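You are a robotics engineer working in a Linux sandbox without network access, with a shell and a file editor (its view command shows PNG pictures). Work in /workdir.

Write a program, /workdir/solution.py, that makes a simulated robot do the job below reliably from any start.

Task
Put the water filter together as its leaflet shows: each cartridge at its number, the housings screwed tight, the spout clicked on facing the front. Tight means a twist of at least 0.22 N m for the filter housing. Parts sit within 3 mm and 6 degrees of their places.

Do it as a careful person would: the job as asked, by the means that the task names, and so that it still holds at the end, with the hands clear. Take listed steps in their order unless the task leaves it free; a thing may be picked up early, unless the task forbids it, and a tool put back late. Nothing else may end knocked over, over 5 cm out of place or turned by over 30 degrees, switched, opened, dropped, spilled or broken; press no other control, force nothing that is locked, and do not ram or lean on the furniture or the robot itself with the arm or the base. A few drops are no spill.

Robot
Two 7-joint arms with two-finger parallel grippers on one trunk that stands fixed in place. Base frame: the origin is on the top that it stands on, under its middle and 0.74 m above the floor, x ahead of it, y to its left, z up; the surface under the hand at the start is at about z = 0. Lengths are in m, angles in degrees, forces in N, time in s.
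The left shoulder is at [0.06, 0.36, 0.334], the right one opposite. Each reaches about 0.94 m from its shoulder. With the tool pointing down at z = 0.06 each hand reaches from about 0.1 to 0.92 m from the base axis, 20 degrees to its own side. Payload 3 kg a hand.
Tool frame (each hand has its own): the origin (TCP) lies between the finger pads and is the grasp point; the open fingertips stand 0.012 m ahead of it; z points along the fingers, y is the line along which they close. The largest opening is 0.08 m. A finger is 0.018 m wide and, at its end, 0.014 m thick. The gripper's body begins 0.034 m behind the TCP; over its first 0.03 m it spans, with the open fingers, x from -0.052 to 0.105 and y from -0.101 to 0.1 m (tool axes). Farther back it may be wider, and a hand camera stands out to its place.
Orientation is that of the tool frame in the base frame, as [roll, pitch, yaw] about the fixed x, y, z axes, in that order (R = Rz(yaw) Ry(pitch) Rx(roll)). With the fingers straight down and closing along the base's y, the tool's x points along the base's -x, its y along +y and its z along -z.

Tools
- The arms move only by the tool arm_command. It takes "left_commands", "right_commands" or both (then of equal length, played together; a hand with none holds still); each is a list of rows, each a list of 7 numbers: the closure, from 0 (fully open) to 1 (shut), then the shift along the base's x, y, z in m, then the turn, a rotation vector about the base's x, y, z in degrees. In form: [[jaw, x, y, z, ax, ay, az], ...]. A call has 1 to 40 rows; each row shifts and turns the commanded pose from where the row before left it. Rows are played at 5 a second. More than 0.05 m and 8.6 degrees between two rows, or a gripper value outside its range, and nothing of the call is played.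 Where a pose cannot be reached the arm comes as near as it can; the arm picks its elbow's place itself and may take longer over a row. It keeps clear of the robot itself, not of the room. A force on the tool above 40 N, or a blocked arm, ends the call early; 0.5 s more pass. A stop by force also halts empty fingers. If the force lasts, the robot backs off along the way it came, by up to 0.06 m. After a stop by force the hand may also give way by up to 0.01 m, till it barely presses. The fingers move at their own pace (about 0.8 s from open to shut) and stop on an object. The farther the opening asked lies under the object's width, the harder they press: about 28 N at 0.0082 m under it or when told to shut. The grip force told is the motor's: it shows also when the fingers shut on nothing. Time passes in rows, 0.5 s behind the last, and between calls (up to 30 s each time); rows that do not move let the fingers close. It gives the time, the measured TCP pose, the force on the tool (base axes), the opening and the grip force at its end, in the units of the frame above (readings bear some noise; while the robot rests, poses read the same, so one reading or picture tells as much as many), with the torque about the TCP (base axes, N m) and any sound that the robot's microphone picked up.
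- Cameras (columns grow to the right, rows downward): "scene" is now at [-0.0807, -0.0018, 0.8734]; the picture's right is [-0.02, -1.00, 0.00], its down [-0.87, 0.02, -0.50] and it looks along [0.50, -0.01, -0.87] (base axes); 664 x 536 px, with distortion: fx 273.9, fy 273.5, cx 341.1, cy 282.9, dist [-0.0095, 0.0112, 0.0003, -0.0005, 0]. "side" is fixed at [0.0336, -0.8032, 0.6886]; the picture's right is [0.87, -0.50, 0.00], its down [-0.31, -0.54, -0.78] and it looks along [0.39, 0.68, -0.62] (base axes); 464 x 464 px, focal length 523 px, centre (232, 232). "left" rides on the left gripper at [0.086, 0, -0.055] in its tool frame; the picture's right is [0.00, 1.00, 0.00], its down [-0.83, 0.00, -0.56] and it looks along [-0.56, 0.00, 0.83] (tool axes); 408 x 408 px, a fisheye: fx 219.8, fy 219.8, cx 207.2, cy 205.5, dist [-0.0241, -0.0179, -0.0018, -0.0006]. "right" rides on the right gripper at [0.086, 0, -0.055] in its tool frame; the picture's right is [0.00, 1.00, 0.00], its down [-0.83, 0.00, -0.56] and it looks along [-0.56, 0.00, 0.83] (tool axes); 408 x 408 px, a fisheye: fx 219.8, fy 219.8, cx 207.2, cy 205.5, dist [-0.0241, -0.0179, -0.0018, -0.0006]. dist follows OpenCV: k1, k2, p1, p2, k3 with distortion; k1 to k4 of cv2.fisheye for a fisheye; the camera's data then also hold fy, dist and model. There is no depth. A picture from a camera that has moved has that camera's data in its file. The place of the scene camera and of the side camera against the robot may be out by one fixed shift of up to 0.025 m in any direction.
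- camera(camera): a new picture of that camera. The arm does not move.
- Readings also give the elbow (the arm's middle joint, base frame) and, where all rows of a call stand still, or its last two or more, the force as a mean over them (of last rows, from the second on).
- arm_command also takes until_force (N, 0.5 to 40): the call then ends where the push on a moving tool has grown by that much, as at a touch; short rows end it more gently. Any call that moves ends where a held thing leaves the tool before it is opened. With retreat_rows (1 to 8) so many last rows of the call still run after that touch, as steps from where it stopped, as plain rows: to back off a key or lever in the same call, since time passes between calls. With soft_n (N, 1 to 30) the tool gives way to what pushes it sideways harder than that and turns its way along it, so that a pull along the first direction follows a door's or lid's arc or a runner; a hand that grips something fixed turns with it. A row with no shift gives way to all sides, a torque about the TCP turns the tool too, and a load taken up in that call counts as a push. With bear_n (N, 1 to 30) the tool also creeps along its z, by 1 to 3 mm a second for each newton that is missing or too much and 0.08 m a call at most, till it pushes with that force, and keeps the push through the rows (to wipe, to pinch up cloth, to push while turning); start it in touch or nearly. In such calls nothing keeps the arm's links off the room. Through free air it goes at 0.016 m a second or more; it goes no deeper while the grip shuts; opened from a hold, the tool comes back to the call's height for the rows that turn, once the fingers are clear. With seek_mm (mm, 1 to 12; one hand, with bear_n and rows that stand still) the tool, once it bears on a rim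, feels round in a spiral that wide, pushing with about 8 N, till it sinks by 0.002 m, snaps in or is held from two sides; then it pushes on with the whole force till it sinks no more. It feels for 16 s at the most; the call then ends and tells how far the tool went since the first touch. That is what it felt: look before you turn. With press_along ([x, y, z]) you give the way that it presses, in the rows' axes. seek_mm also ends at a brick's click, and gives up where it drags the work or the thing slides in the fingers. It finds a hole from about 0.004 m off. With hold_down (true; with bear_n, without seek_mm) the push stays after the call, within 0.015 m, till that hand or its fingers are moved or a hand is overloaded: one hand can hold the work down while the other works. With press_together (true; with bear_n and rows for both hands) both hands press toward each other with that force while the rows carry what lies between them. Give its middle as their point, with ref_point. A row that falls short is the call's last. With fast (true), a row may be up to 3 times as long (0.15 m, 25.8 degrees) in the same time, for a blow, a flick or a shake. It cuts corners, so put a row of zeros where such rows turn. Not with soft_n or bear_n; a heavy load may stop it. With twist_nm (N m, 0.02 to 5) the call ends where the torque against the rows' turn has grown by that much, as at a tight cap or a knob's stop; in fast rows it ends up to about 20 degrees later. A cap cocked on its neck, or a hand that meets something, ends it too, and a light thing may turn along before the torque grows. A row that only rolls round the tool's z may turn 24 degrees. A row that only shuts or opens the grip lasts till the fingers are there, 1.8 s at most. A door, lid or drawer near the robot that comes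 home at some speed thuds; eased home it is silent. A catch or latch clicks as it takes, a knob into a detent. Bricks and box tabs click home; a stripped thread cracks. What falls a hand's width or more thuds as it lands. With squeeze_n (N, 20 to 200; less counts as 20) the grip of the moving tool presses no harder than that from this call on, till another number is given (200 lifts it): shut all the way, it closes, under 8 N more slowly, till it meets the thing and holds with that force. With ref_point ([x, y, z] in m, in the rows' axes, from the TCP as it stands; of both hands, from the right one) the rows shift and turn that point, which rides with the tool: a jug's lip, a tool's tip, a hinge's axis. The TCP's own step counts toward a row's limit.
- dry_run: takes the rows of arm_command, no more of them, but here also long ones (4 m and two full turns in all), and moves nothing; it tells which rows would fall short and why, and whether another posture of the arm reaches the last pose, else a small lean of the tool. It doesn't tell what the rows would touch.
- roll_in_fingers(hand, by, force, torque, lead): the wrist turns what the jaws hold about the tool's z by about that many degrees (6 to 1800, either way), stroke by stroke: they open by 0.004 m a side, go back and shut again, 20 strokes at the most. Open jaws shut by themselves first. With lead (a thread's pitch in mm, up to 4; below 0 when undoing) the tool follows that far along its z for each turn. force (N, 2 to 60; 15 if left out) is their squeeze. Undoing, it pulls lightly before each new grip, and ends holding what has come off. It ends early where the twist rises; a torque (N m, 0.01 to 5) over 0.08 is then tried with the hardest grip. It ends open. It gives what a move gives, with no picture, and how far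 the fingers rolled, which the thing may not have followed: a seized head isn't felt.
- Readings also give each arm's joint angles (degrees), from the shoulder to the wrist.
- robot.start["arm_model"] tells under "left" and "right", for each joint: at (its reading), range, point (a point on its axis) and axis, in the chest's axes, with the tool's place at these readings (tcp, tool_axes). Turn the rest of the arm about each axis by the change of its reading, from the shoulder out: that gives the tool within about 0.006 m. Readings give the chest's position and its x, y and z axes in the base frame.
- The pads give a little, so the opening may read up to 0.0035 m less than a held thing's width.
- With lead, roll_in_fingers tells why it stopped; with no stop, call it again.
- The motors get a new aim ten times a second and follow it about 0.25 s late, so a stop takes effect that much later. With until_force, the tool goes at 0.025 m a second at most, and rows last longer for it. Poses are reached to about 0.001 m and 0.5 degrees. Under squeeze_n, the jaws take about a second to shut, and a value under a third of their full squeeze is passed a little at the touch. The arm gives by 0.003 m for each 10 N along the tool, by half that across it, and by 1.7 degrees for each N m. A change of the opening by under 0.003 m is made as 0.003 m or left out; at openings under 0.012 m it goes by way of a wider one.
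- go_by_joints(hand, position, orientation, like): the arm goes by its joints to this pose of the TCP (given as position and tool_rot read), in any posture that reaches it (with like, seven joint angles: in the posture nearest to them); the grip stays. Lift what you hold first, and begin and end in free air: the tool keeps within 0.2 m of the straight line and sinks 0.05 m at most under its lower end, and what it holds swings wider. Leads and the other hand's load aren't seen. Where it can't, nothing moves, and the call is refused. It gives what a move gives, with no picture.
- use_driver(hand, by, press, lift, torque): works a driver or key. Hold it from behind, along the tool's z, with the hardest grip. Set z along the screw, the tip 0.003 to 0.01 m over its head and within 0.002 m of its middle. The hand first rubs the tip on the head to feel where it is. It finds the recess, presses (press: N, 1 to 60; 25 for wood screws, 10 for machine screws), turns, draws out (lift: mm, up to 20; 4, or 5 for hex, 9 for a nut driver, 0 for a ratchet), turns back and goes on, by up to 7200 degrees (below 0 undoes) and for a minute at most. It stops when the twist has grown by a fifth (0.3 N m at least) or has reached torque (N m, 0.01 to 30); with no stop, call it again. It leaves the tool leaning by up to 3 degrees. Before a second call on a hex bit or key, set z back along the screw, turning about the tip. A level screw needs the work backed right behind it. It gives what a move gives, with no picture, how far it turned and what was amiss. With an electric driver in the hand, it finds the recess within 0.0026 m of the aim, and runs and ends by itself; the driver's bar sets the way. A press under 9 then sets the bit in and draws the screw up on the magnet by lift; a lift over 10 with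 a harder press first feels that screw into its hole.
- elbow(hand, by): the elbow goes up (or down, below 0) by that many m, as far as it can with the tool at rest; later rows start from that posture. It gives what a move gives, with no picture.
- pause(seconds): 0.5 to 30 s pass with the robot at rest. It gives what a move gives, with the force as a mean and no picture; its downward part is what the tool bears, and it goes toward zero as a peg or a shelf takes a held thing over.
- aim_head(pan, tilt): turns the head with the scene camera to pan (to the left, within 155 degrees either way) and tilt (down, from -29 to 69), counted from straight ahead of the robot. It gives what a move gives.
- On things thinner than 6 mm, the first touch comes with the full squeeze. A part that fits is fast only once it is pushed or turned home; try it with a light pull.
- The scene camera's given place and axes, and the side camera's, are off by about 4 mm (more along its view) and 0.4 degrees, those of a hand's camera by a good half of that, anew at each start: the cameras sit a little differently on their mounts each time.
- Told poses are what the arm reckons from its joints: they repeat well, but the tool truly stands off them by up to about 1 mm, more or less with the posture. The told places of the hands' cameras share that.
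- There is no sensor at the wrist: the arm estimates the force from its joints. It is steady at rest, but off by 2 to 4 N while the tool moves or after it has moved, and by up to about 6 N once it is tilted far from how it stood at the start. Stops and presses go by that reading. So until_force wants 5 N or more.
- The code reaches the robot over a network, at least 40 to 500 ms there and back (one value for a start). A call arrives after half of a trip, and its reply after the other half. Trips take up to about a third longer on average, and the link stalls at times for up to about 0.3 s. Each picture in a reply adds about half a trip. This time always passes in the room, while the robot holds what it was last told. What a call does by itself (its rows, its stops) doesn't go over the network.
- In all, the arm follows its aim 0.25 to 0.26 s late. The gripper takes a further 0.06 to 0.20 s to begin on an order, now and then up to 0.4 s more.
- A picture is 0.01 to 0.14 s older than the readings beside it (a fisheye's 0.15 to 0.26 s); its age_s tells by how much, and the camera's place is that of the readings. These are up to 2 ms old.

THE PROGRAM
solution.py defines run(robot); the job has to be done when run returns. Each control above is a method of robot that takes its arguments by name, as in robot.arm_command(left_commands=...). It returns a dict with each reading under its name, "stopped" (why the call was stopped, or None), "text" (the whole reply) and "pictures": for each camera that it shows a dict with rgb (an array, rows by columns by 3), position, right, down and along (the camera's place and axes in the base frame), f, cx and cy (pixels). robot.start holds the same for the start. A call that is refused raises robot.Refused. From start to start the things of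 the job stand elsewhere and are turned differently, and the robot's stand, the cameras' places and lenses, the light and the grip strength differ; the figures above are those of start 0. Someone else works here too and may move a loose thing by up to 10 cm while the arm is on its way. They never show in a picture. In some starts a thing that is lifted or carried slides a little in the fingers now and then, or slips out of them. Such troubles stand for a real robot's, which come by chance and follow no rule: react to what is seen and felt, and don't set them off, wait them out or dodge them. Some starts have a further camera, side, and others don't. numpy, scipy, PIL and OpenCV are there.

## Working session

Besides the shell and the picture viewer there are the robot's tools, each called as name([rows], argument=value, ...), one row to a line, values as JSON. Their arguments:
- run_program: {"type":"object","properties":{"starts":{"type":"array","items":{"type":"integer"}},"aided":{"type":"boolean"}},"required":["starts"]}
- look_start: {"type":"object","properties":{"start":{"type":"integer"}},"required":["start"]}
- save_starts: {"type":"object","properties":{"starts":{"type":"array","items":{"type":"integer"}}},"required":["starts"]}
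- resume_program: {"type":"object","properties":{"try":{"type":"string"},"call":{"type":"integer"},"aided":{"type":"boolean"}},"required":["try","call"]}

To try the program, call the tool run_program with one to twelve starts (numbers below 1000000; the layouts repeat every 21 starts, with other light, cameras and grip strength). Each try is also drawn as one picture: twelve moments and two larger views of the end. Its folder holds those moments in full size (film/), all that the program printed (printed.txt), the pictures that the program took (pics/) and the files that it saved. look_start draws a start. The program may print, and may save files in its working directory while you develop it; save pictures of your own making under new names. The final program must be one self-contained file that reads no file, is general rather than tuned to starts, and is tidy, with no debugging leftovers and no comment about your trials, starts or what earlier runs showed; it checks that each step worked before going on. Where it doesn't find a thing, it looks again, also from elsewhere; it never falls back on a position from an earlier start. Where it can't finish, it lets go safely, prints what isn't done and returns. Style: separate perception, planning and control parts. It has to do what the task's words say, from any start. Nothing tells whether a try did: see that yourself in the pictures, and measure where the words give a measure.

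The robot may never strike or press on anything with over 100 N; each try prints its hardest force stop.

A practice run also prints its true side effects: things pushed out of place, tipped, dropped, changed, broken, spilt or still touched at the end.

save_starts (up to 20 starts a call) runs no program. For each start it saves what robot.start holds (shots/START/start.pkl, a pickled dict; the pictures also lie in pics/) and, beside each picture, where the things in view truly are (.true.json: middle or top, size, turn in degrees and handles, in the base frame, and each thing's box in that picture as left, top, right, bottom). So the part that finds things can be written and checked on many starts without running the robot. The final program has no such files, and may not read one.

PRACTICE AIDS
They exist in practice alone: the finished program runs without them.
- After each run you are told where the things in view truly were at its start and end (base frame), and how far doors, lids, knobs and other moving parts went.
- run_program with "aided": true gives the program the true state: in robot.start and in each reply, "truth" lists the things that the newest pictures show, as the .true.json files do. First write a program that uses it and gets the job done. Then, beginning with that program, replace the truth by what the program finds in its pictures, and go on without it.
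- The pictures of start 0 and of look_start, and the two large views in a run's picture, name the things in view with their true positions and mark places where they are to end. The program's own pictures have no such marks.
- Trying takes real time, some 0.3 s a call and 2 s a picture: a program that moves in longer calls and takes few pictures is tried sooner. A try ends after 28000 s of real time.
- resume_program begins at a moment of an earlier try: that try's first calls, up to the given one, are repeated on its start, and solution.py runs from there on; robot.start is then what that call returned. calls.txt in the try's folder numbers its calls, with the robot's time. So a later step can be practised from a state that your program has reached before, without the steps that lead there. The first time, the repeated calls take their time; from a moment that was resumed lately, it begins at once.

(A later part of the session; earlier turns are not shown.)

```bash
cd /workdir; cat src/b_things.py; cat dev/wrap.py; cat dev/drop.py
```

```text
# ======================================================================================
# Models of the things
# ======================================================================================

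# Weights of red, green and blue under which a surface is brighter than what lies around it.
TONES = {"red": (1, -1, 0), "orange": (1, 0, -1), "wood": (1, 0, -1), "green": (-0.5, 1, -0.5), "blue": (-1, 0, 1),
         "white": (0.33, 0.33, 0.33), "black": (-0.33, -0.33, -0.33), "steel": (0, 0, 0)}
OUTLINE = np.dtype([("point", float, 3), ("tangent", float, 3), ("radius", float), ("side", float),
                    ("tone", float, 3), ("silhouette", bool)])


def outline(points, tangents, colour, radius=0.0, sides=(1, -1), silhouette=True):
    """Samples of a curve, thickened by a radius, whose borders show as edges in a picture."""
    samples = np.zeros((len(sides), len(points)), OUTLINE)
    samples["point"], samples["tangent"], samples["radius"] = points, unit(np.asarray(tangents, float)), radius
    samples["side"], samples["tone"], samples["silhouette"] = np.array(sides)[:, None], TONES[colour], silhouette
    return samples.ravel()


def rim(radius, z, colour, rounding=0.0, at=(0.0, 0.0), count=32, **options):
    spokes = ring_of(count)
    return outline(spokes * (radius - rounding) + (*at, z), np.cross(Z, spokes), colour, rounding, **options)


def flanks(radius, bottom, top, colour, at=(0.0, 0.0)):
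    count = max(2, round((top - bottom) / 0.005))
    return outline(np.linspace((*at, bottom), (*at, top), count), Z, colour, radius)


def border(corners, colour, spacing=0.005, closed=True, inset=0.003):
    """The straight edges of a flat patch whose corners run anticlockwise as seen by the camera."""
    corners, edges = np.array(corners, float), []
    for start, end in zip(corners, np.roll(corners, -1, 0) if closed else corners[1:]):
        along, count = unit(end - start), max(2, round(np.linalg.norm(end - start) / spacing))
        points = np.linspace(start + inset * along, end - inset * along, count)
        edges.append(outline(points, along, colour, sides=(1,), silhouette=False))
    return np.concatenate(edges)


def rectangle(x, y, z, depth, width):
    return [(x + a * depth / 2, y + b * width / 2, z) for a, b in ((-1, -1), (1, -1), (1, 1), (-1, 1))]


def filling(radius, bottom, top, levels, at=(0.0, 0.0)):
    """Points inside an upright cylinder."""
    spokes = np.vstack([ring_of(6), np.zeros(3)]) * radius
    return np.vstack([spokes + (*at, z) for z in np.linspace(bottom, top, levels)])


def grid(xs, ys, z):
    return np.array([(x, y, z) for x in xs for y in ys])


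class Kind:
    """What things of one sort have in common. The frame's origin is the middle of the foot, z points up."""

    def __init__(self, name, radius, height, solids, edges, colours, bounds=None, symmetric=True):
        self.name, self.radius, self.height, self.symmetric = name, radius, height, symmetric
        self.solids, self.edges, self.colours = solids, np.concatenate(edges), colours
        self.bounds = Block(*(bounds or ((-radius, -radius, 0), (radius, radius, height))))
        self.middle = np.array([0, 0, height / 2])
        self.flesh = np.vstack([points for _, points, weight in colours if weight > 0])
        self.weight = sum(max(weight, 0) for _, _, weight in colours)
        self.skin = np.vstack([solid.skin() for solid in solids])
        self.lying = shift(0, 0, radius) @ turn(Y, 90) @ shift(-self.middle)
        self.inverted = shift(0, 0, height) @ turn(X, 180)


class Thing:
    def __init__(self, kind, pose):
        self.kind, self.pose = kind, pose

    @property
    def middle(self):
        return carry(self.pose, self.kind.middle)

    @property
    def lean(self):
        return angle_between(self.pose[:3, 2], Z)

    @property
    def floor(self):
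        return carry(self.pose, self.kind.skin)[:, 2].min()

    @property
    def is_askew(self):
        return min(abs(self.lean - lean) for lean in (0, 90, SPOUT_LEAN, 180)) > 0.1

    def reversed(self):
        """The thing in the same place with its ends swapped."""
        return Thing(self.kind, self.pose @ self.kind.inverted)

    def distance(self, points):
        local = carry(inverse(self.pose), points)
        distance = self.kind.bounds.distance(local)
        near = distance < 0.06
        if near.any():
            distance[near] = nearest_surface(self.kind.solids, local[near])
        return distance

    def rests_on(self, other):
        return other.distance(self.middle[None] * (1, 1, 0) + self.floor * Z)[0] < 0.008 < self.floor


DECK = 0.038
NECK_RADIUS, NECK_TOP, PEG_TOP = 0.0203, 0.054, 0.060
NECKS = [(0.0, 0.09), (0.0, 0.0), (0.0, -0.09)]
NIPPLE, NIPPLE_TOP = (0.0, -0.155), 0.052
BODY_MIDDLE = -0.022
LABEL_X = -0.0408
RING_RADIUS, RING_WALL = 0.0235, 0.0025
REST_TOP = 0.018
SPOUT_LEAN = 94
NUMBER_TOP = np.array([0.056, 0.058, 0.06, 0.062])
CAP_RIM, CAP_HOLLOW = (0.0182, 0.017), (0.016, 0.015, 0.0135)
LEAFLET_AXES = turn(Y, 27)[:3, :3]
SPOUT_TUBE = np.array([(-0.011, 0, 0.051), (-0.03, 0, 0.055), (-0.043, 0, 0.058), (-0.054, 0, 0.055),
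                       (-0.058, 0, 0.049), (-0.06, 0, 0.04)])


def base_kind():
    """Its origin lies under the middle neck; the labels face -x."""
    raised = [Drum(NECK_RADIUS, DECK, NECK_TOP, at, bore=0.0175) for at in NECKS]
    raised += [Drum(0.005, DECK, PEG_TOP, at) for at in NECKS] + [Drum(0.005, DECK, NIPPLE_TOP, NIPPLE)]
    low, high = (-0.055, BODY_MIDDLE - 0.16, 0), (0.055, BODY_MIDDLE + 0.16, DECK)
    inlet = Block((0.013, high[1], 0.012), (0.027, high[1] + 0.014, 0.026))
    edges = [border(rectangle(0, BODY_MIDDLE, DECK - 0.003, 0.1096, 0.3196), "white", 0.012, inset=0.01),
             border(rectangle(LABEL_X, NECKS[1][1], DECK, 0.0162, 0.0366), "green", 0.003),
             border(rectangle(LABEL_X, NECKS[2][1], DECK, 0.0162, 0.0366), "black", 0.003)]
    edges += [rim(0.0175, NECK_TOP, "black", at=at, sides=(1,), silhouette=False) for at in NECKS]
    colours = [("white", grid((0.045,), np.linspace(-0.17, 0.13, 11), DECK), 1),
               ("white", grid((-0.04, 0), (-0.172, -0.13, -0.045, 0.045, 0.128), DECK), 1),
               ("green", grid((LABEL_X,), NECKS[1][1] + np.array([-0.012, 0.012]), DECK), 0.5),
               ("white", grid((LABEL_X,), NECKS[2][1] + np.array([-0.013, 0.013]), DECK), -0.5),
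               ("white", grid((-0.085, 0.085), np.linspace(-0.17, 0.13, 7), 0.02), -0.5)]
    return Kind("base", 0.19, PEG_TOP, [Block(low, high), inlet] + raised, edges, colours,
                bounds=(low, (0.055, high[1] + 0.014, PEG_TOP)), symmetric=False)


def leaflet_kind():
    """Its origin is the middle of its lower edge; the printed face looks along -x."""
    def on_face(across, up):
        return grid((0,), across, 0) + up * LEAFLET_AXES[:, 2]

    solids = [Block((0, -0.21, 0), (0.012, 0.21, 0.297), LEAFLET_AXES), Block((0.12, -0.21, 0), (0.195, 0.21, 0.25))]
    corners = np.vstack([on_face((0.21,), 0.12), on_face((0.21, -0.21), 0), on_face((-0.21,), 0.12)])
    across = np.linspace(-0.195, 0.195, 9)
    colours = [("white", np.vstack([on_face(across, up) for up in (0.01, 0.04, 0.08)]), 1),
               ("white", grid((-0.02,), across, 0), -0.6), ("white", grid((0.0, 0.02), (-0.235, 0.235), 0), -0.4)]
    return Kind("leaflet", 0.22, 0.265, solids, [border(corners, "white", 0.015, closed=False, inset=0.01)], colours,
                bounds=((0, -0.21, 0), (0.195, 0.21, 0.265)), symmetric=False)


def rest_kind():
    solids = [Block((-0.105, -0.011, 0), (0.105, 0.011, REST_TOP))]
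    solids += [Block((x - 0.008, -0.035, 0), (x + 0.008, 0.035, 0.008)) for x in (-0.095, 0.095)]
    colours = [("wood", grid(np.linspace(-0.1, 0.1, 17), (-0.005, 0.005), REST_TOP), 1),
               ("wood", grid((-0.095, 0.095), (-0.028, 0.028), 0.006), 0.3)]
    return Kind("rest", 0.11, REST_TOP, solids, [border(rectangle(0, 0, REST_TOP, 0.21, 0.022), "wood", 0.01)], colours,
                bounds=((-0.105, -0.035, 0), (0.105, 0.035, REST_TOP)), symmetric=False)


def ring_kind():
    outer = RING_RADIUS + RING_WALL
    return Kind("ring", outer, 2 * RING_WALL, [Drum(outer, 0, 2 * RING_WALL, bore=RING_RADIUS - RING_WALL)],
                [rim(outer, RING_WALL, "red", RING_WALL, silhouette=False)],
                [("red", ring_of(24) * RING_RADIUS + RING_WALL * Z, 1)])


def cartridge_kind(number, colour):
    radius, height = 0.0168, 0.095
    side = "steel" if colour == "white" else colour
    edges = [flanks(radius, 0.004, height - 0.004, side), rim(radius, 0, side), rim(radius, height, colour)]
    edges += [rim(0.0065, z, "black", count=14, sides=(side,), silhouette=False) for z, side in ((height, 1), (0, -1))]
    around = np.vstack([ring_of(8) * 0.036 + z * Z for z in (0.01, height - 0.01)])
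    colours = [(colour, filling(0.012, 0.006, height - 0.006, 6), 1), (colour, around, -0.8)]
    if colour == "white":
        colours.append((colour, ring_of(8) * 0.012 + height * Z, 1))
    return Kind(f"cartridge {number}", radius, height, [Drum(radius, 0, height)], edges, colours)


def cap_kind():
    radius, height = 0.0197, 0.014
    edges = [flanks(radius, 0.003, height - 0.003, "orange"), rim(radius, 0, "orange"), rim(radius, height, "orange")]
    return Kind("cap", radius, height, [Drum(radius, 0, height)], edges, [("orange", filling(0.016, 0.003, 0.011, 2), 1)])


def housing_kind():
    radius, band, height = 0.026, 0.025, 0.104
    solids = [Drum(radius, 0, 0.012), Drum(0.0235, 0, height), Drum(band, 0.076, 0.1)]
    edges = [rim(radius, 0, "blue"), flanks(radius, 0.002, 0.01, "blue"), flanks(band, 0.079, 0.097, "blue"),
             rim(band, 0.076, "blue", sides=(1,), silhouette=False), rim(band, 0.1, "blue"), rim(0.022, height, "blue")]
    colours = [("blue", filling(0.02, 0.08, 0.098, 3), 1), ("blue", ring_of(10) * 0.0235 + 0.006 * Z, 0.5),
               ("glass", filling(0.016, 0.025, 0.06, 3), 0.5)]
    return Kind("housing", radius, height, solids, edges, colours)


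def spout_kind():
    """Its tube points along -x."""
    solids = [Drum(0.0147, 0, 0.015), Drum(0.0108, 0, 0.063)]
    solids += [Rod(start, end, 0.00375) for start, end in zip(SPOUT_TUBE, SPOUT_TUBE[1:])]
    tube = np.vstack([np.linspace(start, end, 3, endpoint=False) for start, end in zip(SPOUT_TUBE, SPOUT_TUBE[1:])])
    edges = [rim(0.0147, 0, "steel", count=14), flanks(0.0147, 0.002, 0.012, "steel"), flanks(0.0108, 0.03, 0.058, "steel"),
             outline(tube, np.gradient(tube, axis=0), "steel", 0.00375)]
    edges += [rim(radius, z, "steel", count=18, sides=(1,), silhouette=False) for radius, z in ((0.0145, 0.0147), (0.0082, 0.0628))]
    socket = [ring_of(7) * 0.011 + z * Z for z in (0.004, 0.012)]
    colours = [("steel", np.vstack(socket + [filling(0.007, 0.025, 0.058, 3)]), 1),
               ("steel", tube[2:], 1), ("steel", grid((0.035, -0.085), (-0.02, 0.02), 0.01), -0.5)]
    return Kind("spout", 0.015, 0.063, solids, edges, colours,
                bounds=((-0.064, -0.015, 0), (0.015, 0.015, 0.063)), symmetric=False)


BASE, LEAFLET, REST, RING, CAP, HOUSING, SPOUT = (
    base_kind(), leaflet_kind(), rest_kind(), ring_kind(), cap_kind(), housing_kind(), spout_kind())
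SPOUT.lying = shift(0, 0, 0.0128) @ turn(Y, SPOUT_LEAN) @ shift(-SPOUT.middle)
LYING_SPOUTS = [SPOUT.lying @ turn(Z, roll) for roll in (90, -90)]
CARTRIDGES = [cartridge_kind(number + 1, colour) for number, colour in enumerate(("white", "green", "black"))]


def load_balls(load):
    """Balls that cover a part, in the frame in which its pose is given."""
    kind = load.kind
    if kind is RING:
        balls = np.c_[ring_of(10) * RING_RADIUS + RING_WALL * Z, np.full(10, 0.004)]
    else:
        radius = min(0.45 * kind.radius, kind.height / 2)
        levels = np.linspace(radius, kind.height - radius, int(kind.height / 0.02) + 1)
        balls = np.vstack([np.c_[ring_of(6) * (kind.radius - radius) + z * Z, np.full(6, radius)] for z in levels])
    if kind is SPOUT:
        balls = np.vstack([balls, np.c_[SPOUT_TUBE, np.full(len(SPOUT_TUBE), 0.005)]])
    return np.c_[carry(load.pose, balls[:, :3]), balls[:, 3]]


class Seat:
    """Where a part belongs, in the base's frame, and from how far above it the part begins to engage."""

    def __init__(self, name, kind, at, floor, entry):
        self.name, self.kind, self.pose, self.entry = name, kind, shift(*at, floor), entry - floor


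CARTRIDGE_TOP, CAP_TOP, THREAD_LENGTH, THREAD_PITCH = 0.133, 0.139, 0.009, 0.003
SEATS = ([Seat(f"ring {n}", RING, at, DECK, PEG_TOP) for n, at in enumerate(NECKS, 1)]
         + [Seat(kind.name, kind, at, DECK, PEG_TOP) for kind, at in zip(CARTRIDGES, NECKS)]
         + [Seat(f"cap {n}", CAP, at, CAP_TOP - CAP.height, CARTRIDGE_TOP) for n, at in enumerate(NECKS, 1)]
         + [Seat(f"housing {n}", HOUSING, at, DECK + RING.height, CAP_TOP) for n, at in enumerate(NECKS, 1)]
         + [Seat("spout", SPOUT, NIPPLE, DECK, NIPPLE_TOP)])




# ---------------------------------------------------------------- development wrapper
import pickle, time, builtins, traceback, sys
np.set_printoptions(precision=1, suppress=True, linewidth=200)
_S = dict(t=0.0, truth={}, depth=0, log=None, record=[])
def print(*a, **k):
    builtins.print('%6.1f' % _S['t'], ' ' * _S['depth'], *a, file=_S['log'], flush=True)
_NAMES = {'ring': 'sealing', 'cartridge 1': 'sediment', 'cartridge 2': 'carbon', 'cartridge 3': 'block', 'cap': 'end cap', 'housing': 'housing', 'spout': 'spout', 'base': 'base', 'rest': 'rest', 'leaflet': 'leaflet'}
def _centre(t):
    if t.kind is SPOUT: return carry(t.pose, np.array([-0.0245, 0, 0.0315]))
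    if t.kind is BASE: return carry(t.pose, np.array([0, -0.0152, 0.03]))
    return t.middle
def _vs(t):
    c = [x for x in _S['truth'] if _NAMES[t.kind.name] in x['name']]
    s = '%s at %s lean %.1f' % (t.kind.name, _centre(t) * 1e3, t.lean) + ('' if t.kind.symmetric else ' yaw %.1f' % heading(t.pose[:2, 0]))
    if not c: return s
    x = min(c, key=lambda x: length(np.array(x['centre']) - _centre(t)))
    return s + ' | err %s true tilt %s' % ((_centre(t) - x['centre']) * 1e3, x['tilt']) + ('' if t.kind.symmetric else ' yaw %s' % ((x['yaw'] + 270) % 360 - 180))
class _Recorder:
    def __init__(s, robot):
        s._r = robot; s.Refused = robot.Refused; s.start = {k: v for k, v in robot.start.items() if k != 'truth'}
        _S['truth'] = robot.start.get('truth') or []; _S['record'].append(('start', None, robot.start))
    def __getattr__(s, name):
        def call(**k):
            try: rep = getattr(s._r, name)(**k)
            except s.Refused as e:
                _S['record'].append((name, k, str(e))); print('!! refused', name, e); raise
            _S['record'].append((name, k, rep)); _S['t'] = rep.get('time_s', _S['t'])
            if rep.get('truth'): _S['truth'] = rep['truth']
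            h = k.get('hand') or k.get('camera') or ('left' if 'left_commands' in k else 'right')
            ex = {a: v for a, v in rep.items() if not a.startswith(('stop', 'left_', 'right_', 'chest', 'head', 'left j', 'right j')) and a not in ('text', 'truth', 'pictures', 'time_s', 'arm_model') and v is not None}
            if name == 'dry_run':
                if 'every row is in reach' not in rep['text']: print('!! dry', rep['text'][:300])
            elif name == 'camera': print('. #%d cam' % (len(_S['record']) - 1), h[0])
            else:
                rows = k.get(h + '_commands'); opts = {a: v for a, v in k.items() if a not in ('hand', 'position', 'like', 'orientation', h + '_commands')}
                d = '' if rows is None else '%d x %s' % (len(rows), np.sum(rows, 0)[1:] * [1e3, 1e3, 1e3, 1, 1, 1])
                print('. #%d' % (len(_S['record']) - 1), name[:3], h[0], d, opts or '', '->', np.array(rep[h + '_position']) * 1e3, np.array(rep[h + '_tool_rot']), 'F', np.array(rep[h + '_ft_force']), 'Mz', rep[h + '_moment'][2], 'gap %.1f' % (rep[h + '_finger_gap'] * 1e3), rep[h + '_grip_force'], ('STOP ' + rep['stopped'][:110]) if rep['stopped'] else '', ex or '')
            return {a: v for a, v in rep.items() if a != 'truth'}
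        return call
def _short(a):
    if isinstance(a, Seat): return a.name
    if isinstance(a, Thing): return _vs(a)
    if isinstance(a, Reach): return '<%s %s tilt %.0f yaw %.0f cost %.0f q %s>' % (a.hand, a.tool[:3, 3] * 1e3, angle_between(-a.tool[:3, 2], Z) * np.sign(a.tool[2, 0] + 1e-9), heading(-a.tool[:2, 0]), a.cost, None if a.joints is None else a.joints.round())
    if isinstance(a, tuple): return ' '.join(_short(x) for x in a)
    if isinstance(a, (str, bool, int, float, np.integer)): return str(a)
    return ''
def _trace(cls, name, after=None):
    f = getattr(cls, name)
    def g(self, *a, **k):
        t0 = time.process_time()
        if not after: print('>', name, _short(a[:1] if name in ('smooth', 'press') else a))
        _S['depth'] += 1; _S['stack'].append(name + ' ' + (a[0].name if a and isinstance(a[0], Seat) else a[0].part.kind.name if a and isinstance(a[0], Reach) and a[0].part else ''))
        try: r = f(self, *a, **k)
        finally: _S['depth'] -= 1; _S['stack'].pop()
        if after: print('=', name, after(self, a, r), '(%.1fs)' % (time.process_time() - t0))
        return r
    setattr(cls, name, g)
for _c, _ns in ((Assembly, 'complete insert lower secure smooth screw finish'), (Crew, 'survey pick_up set_down recover')):
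    for _n in _ns.split(): _trace(_c, _n)
for _n in ('next_pick', 'next_place', 'screwing'): _trace(Planner, _n, lambda s, a, r: _short(r))
_trace(Scene, 'find_parts', lambda s, a, r: '\n' + '\n'.join('          ' + _vs(t) for t in [s.base] + s.fixtures + s.loose))
_trace(Assembly, 'gauge', lambda s, a, r: '%.1f' % (r * 1e3))
_trace(Scene, 'calibrate', lambda s, a, r: str(a[0].error * [1e3, 1e3, 1e3, 10, 10, 10]))
_trace(Scene, 'track', lambda s, a, r: _vs(a[0]))
_trace(Scene, 'track_base', lambda s, a, r: _vs(s.base))
_trace(Scene, 'inspect', lambda s, a, r: 'None' if r is None else 'off %s ' % ((r.middle - r.kind.middle) * 1e3) + _vs(Thing(r.kind, s.place_of(a[0]) @ r.pose)))
_trace(Crew, 'check_load', lambda s, a, r: 'in tool %s %s ' % (s.hand.load.middle * 1e3, np.degrees(s.hand.load.pose[:2, 2])) + _vs(s.hand.carried))
_S['looks'] = []; _S['stack'] = []
_look = Crew.look
def _look2(s, ignored=()):
    v = _look(s, ignored); pack = lambda ts: [(t.kind.name, t.pose.copy()) for t in ts]
    _S['looks'].append(dict(index=len(_S['record']) - 1, hand=s.hand.name, tool=s.hand.pose, body=np.vstack([h.body() for h in s.hands.values()] + [POST_BALLS, *map(load_balls, ignored)]),
        error=s.cameras[s.hand.name].error.copy(), base=pack([s.scene.base] if s.scene.base else []), fixtures=pack(s.scene.fixtures), loose=pack(s.scene.loose), held=pack(s.held()),
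        filled=[SEATS.index(x) for x in s.scene.filled], stack=list(_S['stack']), survey=s.surveys, readings={k: v for k, v in s.link.reading.items() if k.startswith(HANDS)}))
    return v
Crew.look = _look2
_carry_out = Assembly.carry_out
def _carry_out2(s):
    try: _carry_out(s)
    except Setback: raise
    except Exception: print(traceback.format_exc()); raise
Assembly.carry_out = _carry_out2
_run = run
def run(robot):
    _S['log'] = _S['log'] or open('log.txt', 'w')
    try: _run(_Recorder(robot))
    except BaseException: print(traceback.format_exc())
    finally:
        if _S['log'] is not sys.stdout: pickle.dump((_S['record'], _S['looks']), open('record.pkl', 'wb'))


# ---------------------------------------------------------------- practice only: lets parts fall on purpose
_D = dict(phase=None, done=set(), seat=None, rng=None)
_trace(Crew, 'shove')
def _fall(hand, way, pace):
    way = unit(way) * pace; shut = hand.closure; wide = float(np.clip(1 - (hand.gap + 0.018) / FULL_OPENING, 0, 1))
    at = hand.carried.middle; kind = hand.load.kind.name
    hand.link.call('arm_command', **{hand.name + '_commands': [[c, *map(float, way), 0, 0, 0] for c in (wide, wide, wide)]})
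    hand.wait(3); hand.closure = wide; hand.wait(3); hand.closure = shut; hand.wait()
    print('DROP', _D['phase'], kind, 'at', at * 1e3); _D['phase'] = None
    raise Setback('dropped on purpose')
_glide, _hop, _complete = Hand.glide, Hand.hop, Assembly.complete
def _glide2(s, goal, pace=STEADY, **o):
    way = goal[:3, 3] - s.pose[:3, 3]
    if s.load and (_D['phase'] == 'lift' and way[2] > 0.1 or _D['phase'] == 'down' and way[2] < -0.03 and _S['stack'][-1].startswith('insert')):
        share = _D['rng'].uniform(0.15, 0.8) if way[2] > 0 else _D['rng'].uniform(0, 1 - 0.03 / length(way))
        _glide(s, stepped(s.pose, share * step_between(s.pose, goal)), pace); _fall(s, way, min(pace, 0.008 if way[2] < 0 else 1))
    _glide(s, goal, pace, **o)
def _hop2(s, joints, splits=2):
    if s.load and _D['phase'] == 'travel':
        if effort(s.joints, joints) > LONGEST_HOP and _D['rng'].random() < 0.5: _hop(s, (s.joints + joints) / 2)
        phase, _D['phase'] = _D['phase'], None
        _hop(s, s.joints + _D['rng'].uniform(0.2, 0.8) * (joints - s.joints)); _D['phase'] = phase
        _fall(s, (s.arm.tool_poses(joints)[0][:3, 3] - s.pose[:3, 3]) * (1, 1, 0), 0.012)
    _hop(s, joints, splits)
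def _complete2(s, seat):
    if _D['rng'] is None: _D['rng'] = np.random.default_rng(int(abs(s.crew.hands['left'].pose[:3, 3] @ (1e4, 3e4, 7e4))) + _SEED)
    _D['phase'] = _D['rng'].choice(['lift', 'travel', 'down'], p=(0.4, 0.35, 0.25))
    try: _complete(s, seat)
    except Setback as e:
        print('SKIP', seat.name, e); s.in_doubt = True; _D['phase'] = None
        if s.crew.hand.load: s.finish()
        if seat not in s.scene.filled: s.scene.filled.append(seat)
Hand.glide, Hand.hop, Assembly.complete = _glide2, _hop2, _complete2
ATTEMPTS, _SEED = 8, 2
```

```bash
cd /workdir; sed -n 1,300p src/d_perception.py
```

```text
# ======================================================================================
# Perception
# ======================================================================================

LENS_LIMIT, FAR = 1.02, 1.5
WORK_AREA = Block((-0.1, -0.76, -0.01), (0.8, 0.72, 0.01))
TABLE_AROUND_BASE = Block((-0.4, -0.67, -0.01), (0.43, 0.62, 0.01))
# Hue and saturation of each colour in the plane of (red - green, green - blue), and the width in hue.
HUES = {"red": (10, 0.15, 0.33, 22), "orange": (55, 0.36, 0.48, 22), "wood": (42, 0.08, 0.2, 20),
        "green": (140, 0.15, 0.35, 30), "blue": (-130, 0.2, 0.4, 30), "glass": (-130, 0.05, 0.15, 35)}
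# The saturations between which a pale colour fades out.
PALE = {"white": (0.25, 0.15), "black": (0.25, 0.15), "steel": (0.25, 0.15), "wood": (0.56, 0.44)}
CELL = 0.004
LEAST_MERIT, SURE_MERIT, BEYOND_DOUBT = 0.15, 0.25, 0.6
CAMERA_SPREAD = (0.003, 0.003, 0.004, 0.4, 0.4, 0.4)
ON_TABLE = (0.03, 0.03, 1e-5, 1e-3, 1e-3, 30.0)
AT_REST = (0.005, 0.005, 1e-5, 1e-3, 1e-3, 10.0)
ASKEW = (0.006, 0.006, 0.004, 12.0, 12.0, 12.0)
PROPPED = (0.003, 0.003, 0.001, 3.0, 3.0, 3.0)
BASE_AT_REST = (0.002, 0.002, 1e-5, 1e-3, 1e-3, 0.5)
ON_SEAT = (0.0007, 0.0007, 0.005, 5.0, 5.0, 10.0)
IN_HAND = (0.002, 0.0003, 0.002, 0.3, 2.0, 10.0)
RING_IN_HAND = (0.002, 0.0001, 1e-5, 4.0, 4.0, 0.1)
SLIDES = [np.eye(4), shift(0, 0, -0.005), shift(0.005, 0, 0), shift(-0.005, 0, 0), turn(Y, 8), turn(Y, -8)]
RING_SLIDES = [np.eye(4), shift(0.005, 0, 0), shift(-0.005, 0, 0), turn(Y, 12), turn(Y, -12), turn(X, 12), turn(X, -12)]
SEARCH_ORDER = [HOUSING, CAP, RING, CARTRIDGES[1], CARTRIDGES[2], CARTRIDGES[0], SPOUT]


def on_table(spots, known):
    """Which spots of the table's plane lie on the table; the first of the known things is the base."""
    x, y, _ = TABLE_AROUND_BASE.middle + (known[0].pose[:3, 3] if known else WORK_AREA.middle)
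    return (np.abs(spots[..., 0] - x) < TABLE_AROUND_BASE.half[0]) & (np.abs(spots[..., 1] - y) < TABLE_AROUND_BASE.half[1])


class Camera:
    """A fisheye on a hand. Its error against the told place is a shift and a rotation vector."""

    def __init__(self, picture):
        self.focal, self.centre = np.array([picture["f"], picture["fy"]]), np.array([picture["cx"], picture["cy"]])
        self.bend = np.poly1d([value for k in picture["dist"][3::-1] for value in (k, 0)] + [1, 0])
        self.error = np.zeros(6)
        rows, columns = picture["rgb"].shape[:2]
        offsets = (np.dstack(np.meshgrid(np.arange(columns), np.arange(rows))) - self.centre) / self.focal
        angles = np.linspace(0, 1.35, 100)
        angle = np.interp(length(offsets), self.bend(angles), angles)[..., None]
        self.rays = np.dstack([unit(offsets) * np.sin(angle), np.cos(angle)]).astype(np.float32)
        self.lit = length(offsets) < LENS_LIMIT

    def project(self, points):
        aside = np.hypot(points[..., 0], points[..., 1]) + 1e-9
        radius = self.bend(np.minimum(np.arctan2(aside, points[..., 2]), 1.35))
        return self.centre + self.focal * points[..., :2] * (radius / aside)[..., None]


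class View:
    """A picture, scaled so that the bare table is of value 1, and which of its pixels the robot hides."""

    def __init__(self, picture, camera, robot_balls, things):
        self.camera = camera
        self.told = frame(picture["position"], Rotation.from_matrix(
            np.transpose([picture["right"], picture["down"], picture["along"]])).as_matrix())
        self.range = self.range_up_to(robot_balls) * camera.lit
        self.open = self.range >= FAR
        rays = camera.rays @ self.pose[:3, :3].T
        self.ground = self.pose[:3, 3] + rays * self.pose[2, 3] / np.maximum(-rays[..., 2:], 1e-3)
        self.rgb = self.balanced(picture["rgb"].astype(np.float32) + 2, things)
        self.shares = {}

    @property
    def pose(self):
        return self.told @ shift(self.camera.error[:3]) @ turn(self.camera.error[3:])

    def project(self, points):
        return self.camera.project(carry(inverse(self.pose), points))

    @staticmethod
    def sample(image, pixels):
        flat = pixels.reshape(-1, pixels.shape[-2], 2).astype(np.float32)
        values = cv2.remap(image.astype(np.float32, copy=False), flat, None, cv2.INTER_LINEAR)
        return values.reshape(pixels.shape[:-1] + image.shape[2:])

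    def range_up_to(self, balls):
        """For each pixel, how far the line of sight runs before it meets one of the balls."""
        middles = carry(inverse(self.pose), balls[:, :3])
        ahead = (middles[:, 2] > -balls[:, 3]) & (length(middles) > balls[:, 3] + 0.02)
        middles, radii = middles[ahead].astype(np.float32), balls[ahead, 3].astype(np.float32)
        met = self.camera.rays[::2, ::2] @ unit(middles).T > np.cos(np.arcsin(radii / length(middles)) + 0.02)
        coarse = np.where(met, length(middles) - radii / 2, FAR).min(-1)
        return cv2.resize(coarse, self.camera.lit.shape[::-1], interpolation=cv2.INTER_NEAREST)

    def shows(self, points, others):
        """Which of the points neither the robot nor one of the other things hides."""
        ways = self.pose[:3, 3] - points
        shown = self.sample(self.range, self.project(points)) > length(ways)
        rays = points + unit(ways) * np.minimum(np.linspace(0.005, 0.16, 24)[:, None], length(ways))[..., None]
        for other in others:
            if shown.any() and length(points - other.middle).min() < 0.2 + other.kind.radius:
                shown[shown] = other.distance(rays[:, shown]).min(0) > 0.0015
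        return shown

    def covered(self, things, margin=3):
        mask = np.zeros(self.open.shape, np.uint8)
        for thing in things:
            corners = cv2.convexHull(self.project(carry(thing.pose, thing.kind.skin)).round().astype(np.int32))
            cv2.fillConvexPoly(mask, corners, 1)
            cv2.polylines(mask, [corners], True, 1, 2 * margin)
        return mask > 0

    def balanced(self, rgb, things):
        small = np.s_[1::4, 1::4]
        bare = on_table(self.ground[small], things) & (self.open & ~self.covered(things))[small]
        colours = cv2.blur(rgb, (4, 4))[small]
        table = typical = np.median(colours[bare if bare.sum() > 100 else self.open[small]], axis=0)
        for tolerance in (0.35, 0.25, 0.2):
            ratio = np.log(colours / table)
            plain = (bare & (np.abs(ratio.mean(-1)) < tolerance) & (np.ptp(ratio, axis=-1) < 0.15))[..., None]
            sums = cv2.GaussianBlur(np.dstack([colours * plain, plain]).astype(np.float32), (0, 0), 7)
            table = (sums[..., :3] + 0.02 * typical) / (sums[..., 3:] + 0.02)
        return rgb / cv2.resize(table.astype(np.float32), rgb.shape[1::-1])

    def share(self, colour):
        """For each pixel, from 0 to 1, how much it looks like that colour."""
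        if colour not in self.shares:
            rgb = cv2.GaussianBlur(self.rgb, (0, 0), 0.7)
            red, green, blue = np.moveaxis(rgb / np.maximum(rgb.max(-1, keepdims=True), 0.5), -1, 0)
            saturation, brightness = np.hypot(red - green, green - blue), rgb.mean(-1)
            if colour in HUES:
                hue, faint, full, width = HUES[colour]
                off = (np.degrees(np.arctan2(green - blue, red - green)) - hue + 180) % 360 - 180
                share = ramp(saturation, faint, full) * np.exp(-(off / width) ** 4)
            elif colour == "steel":
                disc = cv2.getStructuringElement(cv2.MORPH_ELLIPSE, (5, 5))
                contrast = ramp(cv2.morphologyEx(np.log(brightness), cv2.MORPH_GRADIENT, disc), 0.12, 0.4)
                sheen = np.maximum(ramp(cv2.blur(red - blue, (3, 3)), 0.02, 0.06), ramp(brightness, 1.15, 1.4))
                share = (contrast + sheen) / 2
            else:
                share = ramp(brightness, *((1.05, 1.5) if colour == "white" else (0.75, 0.5)))
            self.shares[colour] = share * ramp(saturation, *PALE[colour]) if colour in PALE else share
        return self.shares[colour]

    def evidence(self, colour, known):
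        """The share of a colour and a mask of the pixels that known things cannot account for, as two channels."""
        alike = [thing for thing in known if colour in PALE or thing.kind is LEAFLET
                 or thing.kind is not BASE and any(colour == shown for shown, _, _ in thing.kind.colours)]
        usable = self.open & on_table(self.ground, known) if colour in PALE else self.open | (self.share(colour) > 0.5)
        usable &= ~self.covered(alike)
        return np.dstack([self.share(colour) * usable, usable]).astype(np.float32)


def colour_score(thing, views, known):
    """How well the colours at a thing's place bear it out, and how much of it is in sight of the best view."""
    score, weights, sight = 0.0, 1e-6, np.zeros(len(views))
    for colour, points, weight in thing.kind.colours:
        placed = carry(thing.pose, points)
        found = np.array([view.shows(placed, known) @ view.sample(view.evidence(colour, known), view.project(placed))
                          for view in views]) / len(placed)
        score += weight * found[:, 0].sum()
        weights += max(weight, 0) * found[:, 1].sum()
        sight += max(weight, 0) * found[:, 1]
    return score / weights, sight.max() / thing.kind.weight


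def visible_edges(thing, view, others):
    """Points on the edges that a thing shows in a view, with their tangents, outward directions and tones."""
    edges, eye = thing.kind.edges, carry(inverse(thing.pose), view.pose[:3, 3])
    sight, tangents, radii = edges["point"] - eye, edges["tangent"], edges["radius"][:, None]
    square = sight - tangents * np.sum(sight * tangents, axis=1, keepdims=True)
    sine = np.minimum(radii / (length(square)[:, None] + 1e-9), 1)
    outward = unit(np.cross(sight, tangents)) * edges["side"][:, None]
    points = edges["point"] + radii * (outward * np.sqrt(1 - sine ** 2) - unit(square) * sine)
    sight, depths = unit(points - eye), np.geomspace(0.002, 0.11, 12)[:, None, None]
    beside = points + 0.0008 * outward
    free = nearest_surface(thing.kind.solids, beside - sight * depths[3:]).min(0) > -0.0003
    alone = nearest_surface(thing.kind.solids, beside + sight * np.vstack([depths, 0 * depths[:1]])).min(0) > 0
    shown = free & (alone | ~edges["silhouette"]) & (sine[:, 0] < 0.9)
    points = carry(thing.pose, points)
    if shown.any():
        shown[shown] = view.shows(points[shown], others)
    turned = thing.pose[:3, :3].T
    return points[shown], tangents[shown] @ turned, outward[shown] @ turned, edges["tone"][shown]


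def edge_offsets(view, pixels, normals, tones, reach):
    """How far along its normal each edge lies from where it was expected, in pixels, and how clear it is."""
    offsets = np.arange(-round(2 * reach) - 4, round(2 * reach) + 5) / 2
    sideways = normals[:, ::-1] * (1, -1)
    spots = pixels[:, None] + normals[:, None] * offsets[:, None]
    colours = np.mean([view.sample(view.rgb, spots + sideways[:, None] * side) for side in (-1, 0, 1)], axis=0)
    changes = (colours[:, :-2] - colours[:, 2:]) / (0.4 + 0.6 * colours[:, 1:-1].mean(-1, keepdims=True))
    changes = cv2.GaussianBlur(changes, (5, 1), 1.0)
    either_way = np.hypot(changes.mean(-1), 1.5 * (changes[..., 0] - changes[..., 2]))
    falls = np.where(tones.any(1)[:, None], np.einsum("nkc,nc->nk", changes, tones), either_way)
    before, here, after, offsets = falls[:, :-2], falls[:, 1:-1], falls[:, 2:], offsets[2:-2]
    peaks = np.where((here >= before) & (here > after), np.sqrt(ramp(here, 0.015, 0.3)), 0)
    best = np.arange(len(pixels)), np.argmax(peaks * np.exp(-0.7 * (offsets / reach) ** 2), axis=1)
    between = 0.5 * (before - after)[best] / np.minimum((before - 2 * here + after)[best], -1e-9)
    return offsets[best[1]] + 0.5 * np.clip(between, -1, 1), ramp(peaks[best], 0.1, 0.55)


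def fit(thing, views, others, spread, doubt=0.005, pivot=None, camera=None, stride=1):
    """Moves a thing until its edges match the pictures, and tells the share of them that do.

    `spread` is how freely it may shift along and turn about the pivot's axes, `doubt` how far off it may be at first.
    With `camera`, that camera's error is adjusted as well. A longer `stride` makes for a quick, rough fit.
    """
    thing, start, moved, support = Thing(thing.kind, thing.pose), thing.pose, np.zeros(6), 0.0
    pivot = shift(thing.middle) if pivot is None else pivot
    axes, stiffness = pivot[:3, :3], 1 / np.r_[spread, CAMERA_SPREAD] ** 2
    for narrowing in (1, 1, 0.7, 0.5, 0.35, 0.25, 0.15, 0.1)[::stride]:
        rows, misses, weights = [], [], []
        for view in views:
            points, tangents, outward, tones = visible_edges(thing, view, others)
            if not len(points):
                continue
            pixels, eye = view.project(points), view.pose
            slopes = np.stack([view.project(points + 1e-5 * axis) - pixels for axis in np.eye(3)], -1) / 1e-5
            normals = unit(np.einsum("npx,nx->np", slopes, tangents))[:, ::-1] * (1, -1)
            pulls = np.einsum("np,npx->nx", normals, slopes)
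            signs = np.sign(np.sum(pulls * outward, axis=1, keepdims=True))
            normals, pulls = normals * signs, pulls * signs
            reach = np.clip(narrowing * doubt * np.median(length(pulls)), 1.8, 16)
            offsets, clarity = edge_offsets(view, pixels, normals, tones, reach)
            of_thing = [pulls @ axes, np.radians(np.cross(points - carry(pivot, moved[:3]), pulls) @ axes)]
            of_camera = np.c_[-pulls @ eye[:3, :3], -np.radians(np.cross(points - eye[:3, 3], pulls) @ eye[:3, :3])]
            rows.append(np.hstack(of_thing + [of_camera * (view.camera is camera)]))
            misses.append(offsets)
            weights.append(np.c_[clarity, np.full(len(points), reach)])
        if not rows:
            break
        rows, misses, (clarity, reach) = np.vstack(rows), np.concatenate(misses), np.vstack(weights).T
        so_far, change = np.r_[moved, camera.error if camera else np.zeros(6)], np.zeros(12)
        for scale in (0.8, 0.5, 0.35):
            trust = clarity / (1 + ((misses - rows @ change) / (scale * reach)) ** 2) ** 2
            change = np.linalg.solve(rows.T @ (rows * trust[:, None]) + np.diag(stiffness),
                                     rows.T @ (trust * misses) - stiffness * so_far)
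        moved += change[:6]
        thing.pose = pivot @ shift(moved[:3]) @ turn(moved[3:]) @ inverse(pivot) @ start
        if camera:
            camera.error = camera.error + change[6:]
        support = np.sum(clarity * np.exp(-((misses - rows @ change) / 1.2) ** 2)) / max(len(misses), 24)
    return thing, support


class Sweep:
    """Searches a part of the table for things, by the colours that the views show at their would-be places."""

    def __init__(self, views, middle=None, radius=None):
        low, high = WORK_AREA.middle - WORK_AREA.half, WORK_AREA.middle + WORK_AREA.half
        if middle is not None:
            low, high = np.maximum(low, middle - radius - 0.07), np.minimum(high, middle + radius + 0.07)
        self.views, self.pixels = views, {}
        self.spots = np.stack(np.meshgrid(*(np.arange(low[i], high[i], CELL) for i in (0, 1)), [0.0], indexing="ij"), -1)[:, :, 0]
        self.wanted = np.ones(self.spots.shape[:2], bool) if middle is None else length((self.spots - middle)[..., :2]) < radius

    def layer(self, level, evidence):
        """The evidence of all views together on one level plane."""
        if level not in self.pixels:
            self.pixels[level] = [view.project(self.spots + level * CELL * Z).astype(np.float32) for view in self.views]
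        return sum(view.sample(image, pixels) for view, image, pixels in zip(self.views, evidence, self.pixels[level]))

    def scores(self, colours, stances, known):
        """For each stance and spot, how well the views agree with coloured points there."""
        evidence = {colour: [view.evidence(colour, known) for view in self.views] for colour, _, _ in colours}
        least_seen = 0.7 * np.sqrt(len(self.views)) * sum(max(weight, 0) for _, _, weight in colours)
        layers, maps, (rows, columns), margin = {}, [], self.wanted.shape, 65
        for stance in stances:
            found, seen = np.zeros((2, rows, columns), np.float32)
            for colour, points, weight in colours:
                for i, j, level in np.round(carry(stance, points) / CELL).astype(int) + (margin, margin, 0):
                    if (colour, level) not in layers:
                        layers[colour, level] = np.pad(np.moveaxis(self.layer(level, evidence[colour]), -1, 0),
                                                       ((0, 0), (margin, margin), (margin, margin)))
                    window = layers[colour, level][:, i:i + rows, j:j + columns] / len(points)
                    found += weight * window[0]
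                    seen += max(weight, 0) * window[1]
            maps.append(found / np.maximum(seen, least_seen))
        return np.array(maps) * (self.wanted & on_table(self.spots, known))

    def guesses(self, kind, stances, known, count):
        """The likeliest poses of a thing of that kind, no two of them alike."""
        scores = self.scores(kind.colours, stances, known)
        for index in np.argsort(-scores.max(0), axis=None)[:400]:
            i, j = np.unravel_index(index, self.wanted.shape)
            best = np.argmax(scores[:, i, j])
            if scores[best, i, j] > 0.15:
                guess = Thing(kind, shift(self.spots[i, j]) @ stances[best])
                scores[:, max(i - 3, 0):i + 4, max(j - 3, 0):j + 4] = 0
                if is_possible(guess, known):
                    yield guess
                    count -= 1
            if not count:
                return

    def leaning(self, kind, known):
        """Guesses for a thing that leans on something, around the place where its colour shows most."""
        (colour, points, _), heights = kind.colours[0], np.arange(0.01, 0.16, 0.008)
        blobs = self.scores([(colour, filling(0.012, -0.004, 0.004, 2), 1)], [shift(z * Z) for z in heights], known)
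        level, i, j = np.unravel_index(np.argmax(gaussian_filter(blobs ** 2, (1.5, 3, 3))), blobs.shape)
        near = Sweep(self.views, self.spots[i, j], 0.045)
        for attitudes in attitudes_of(kind):
```

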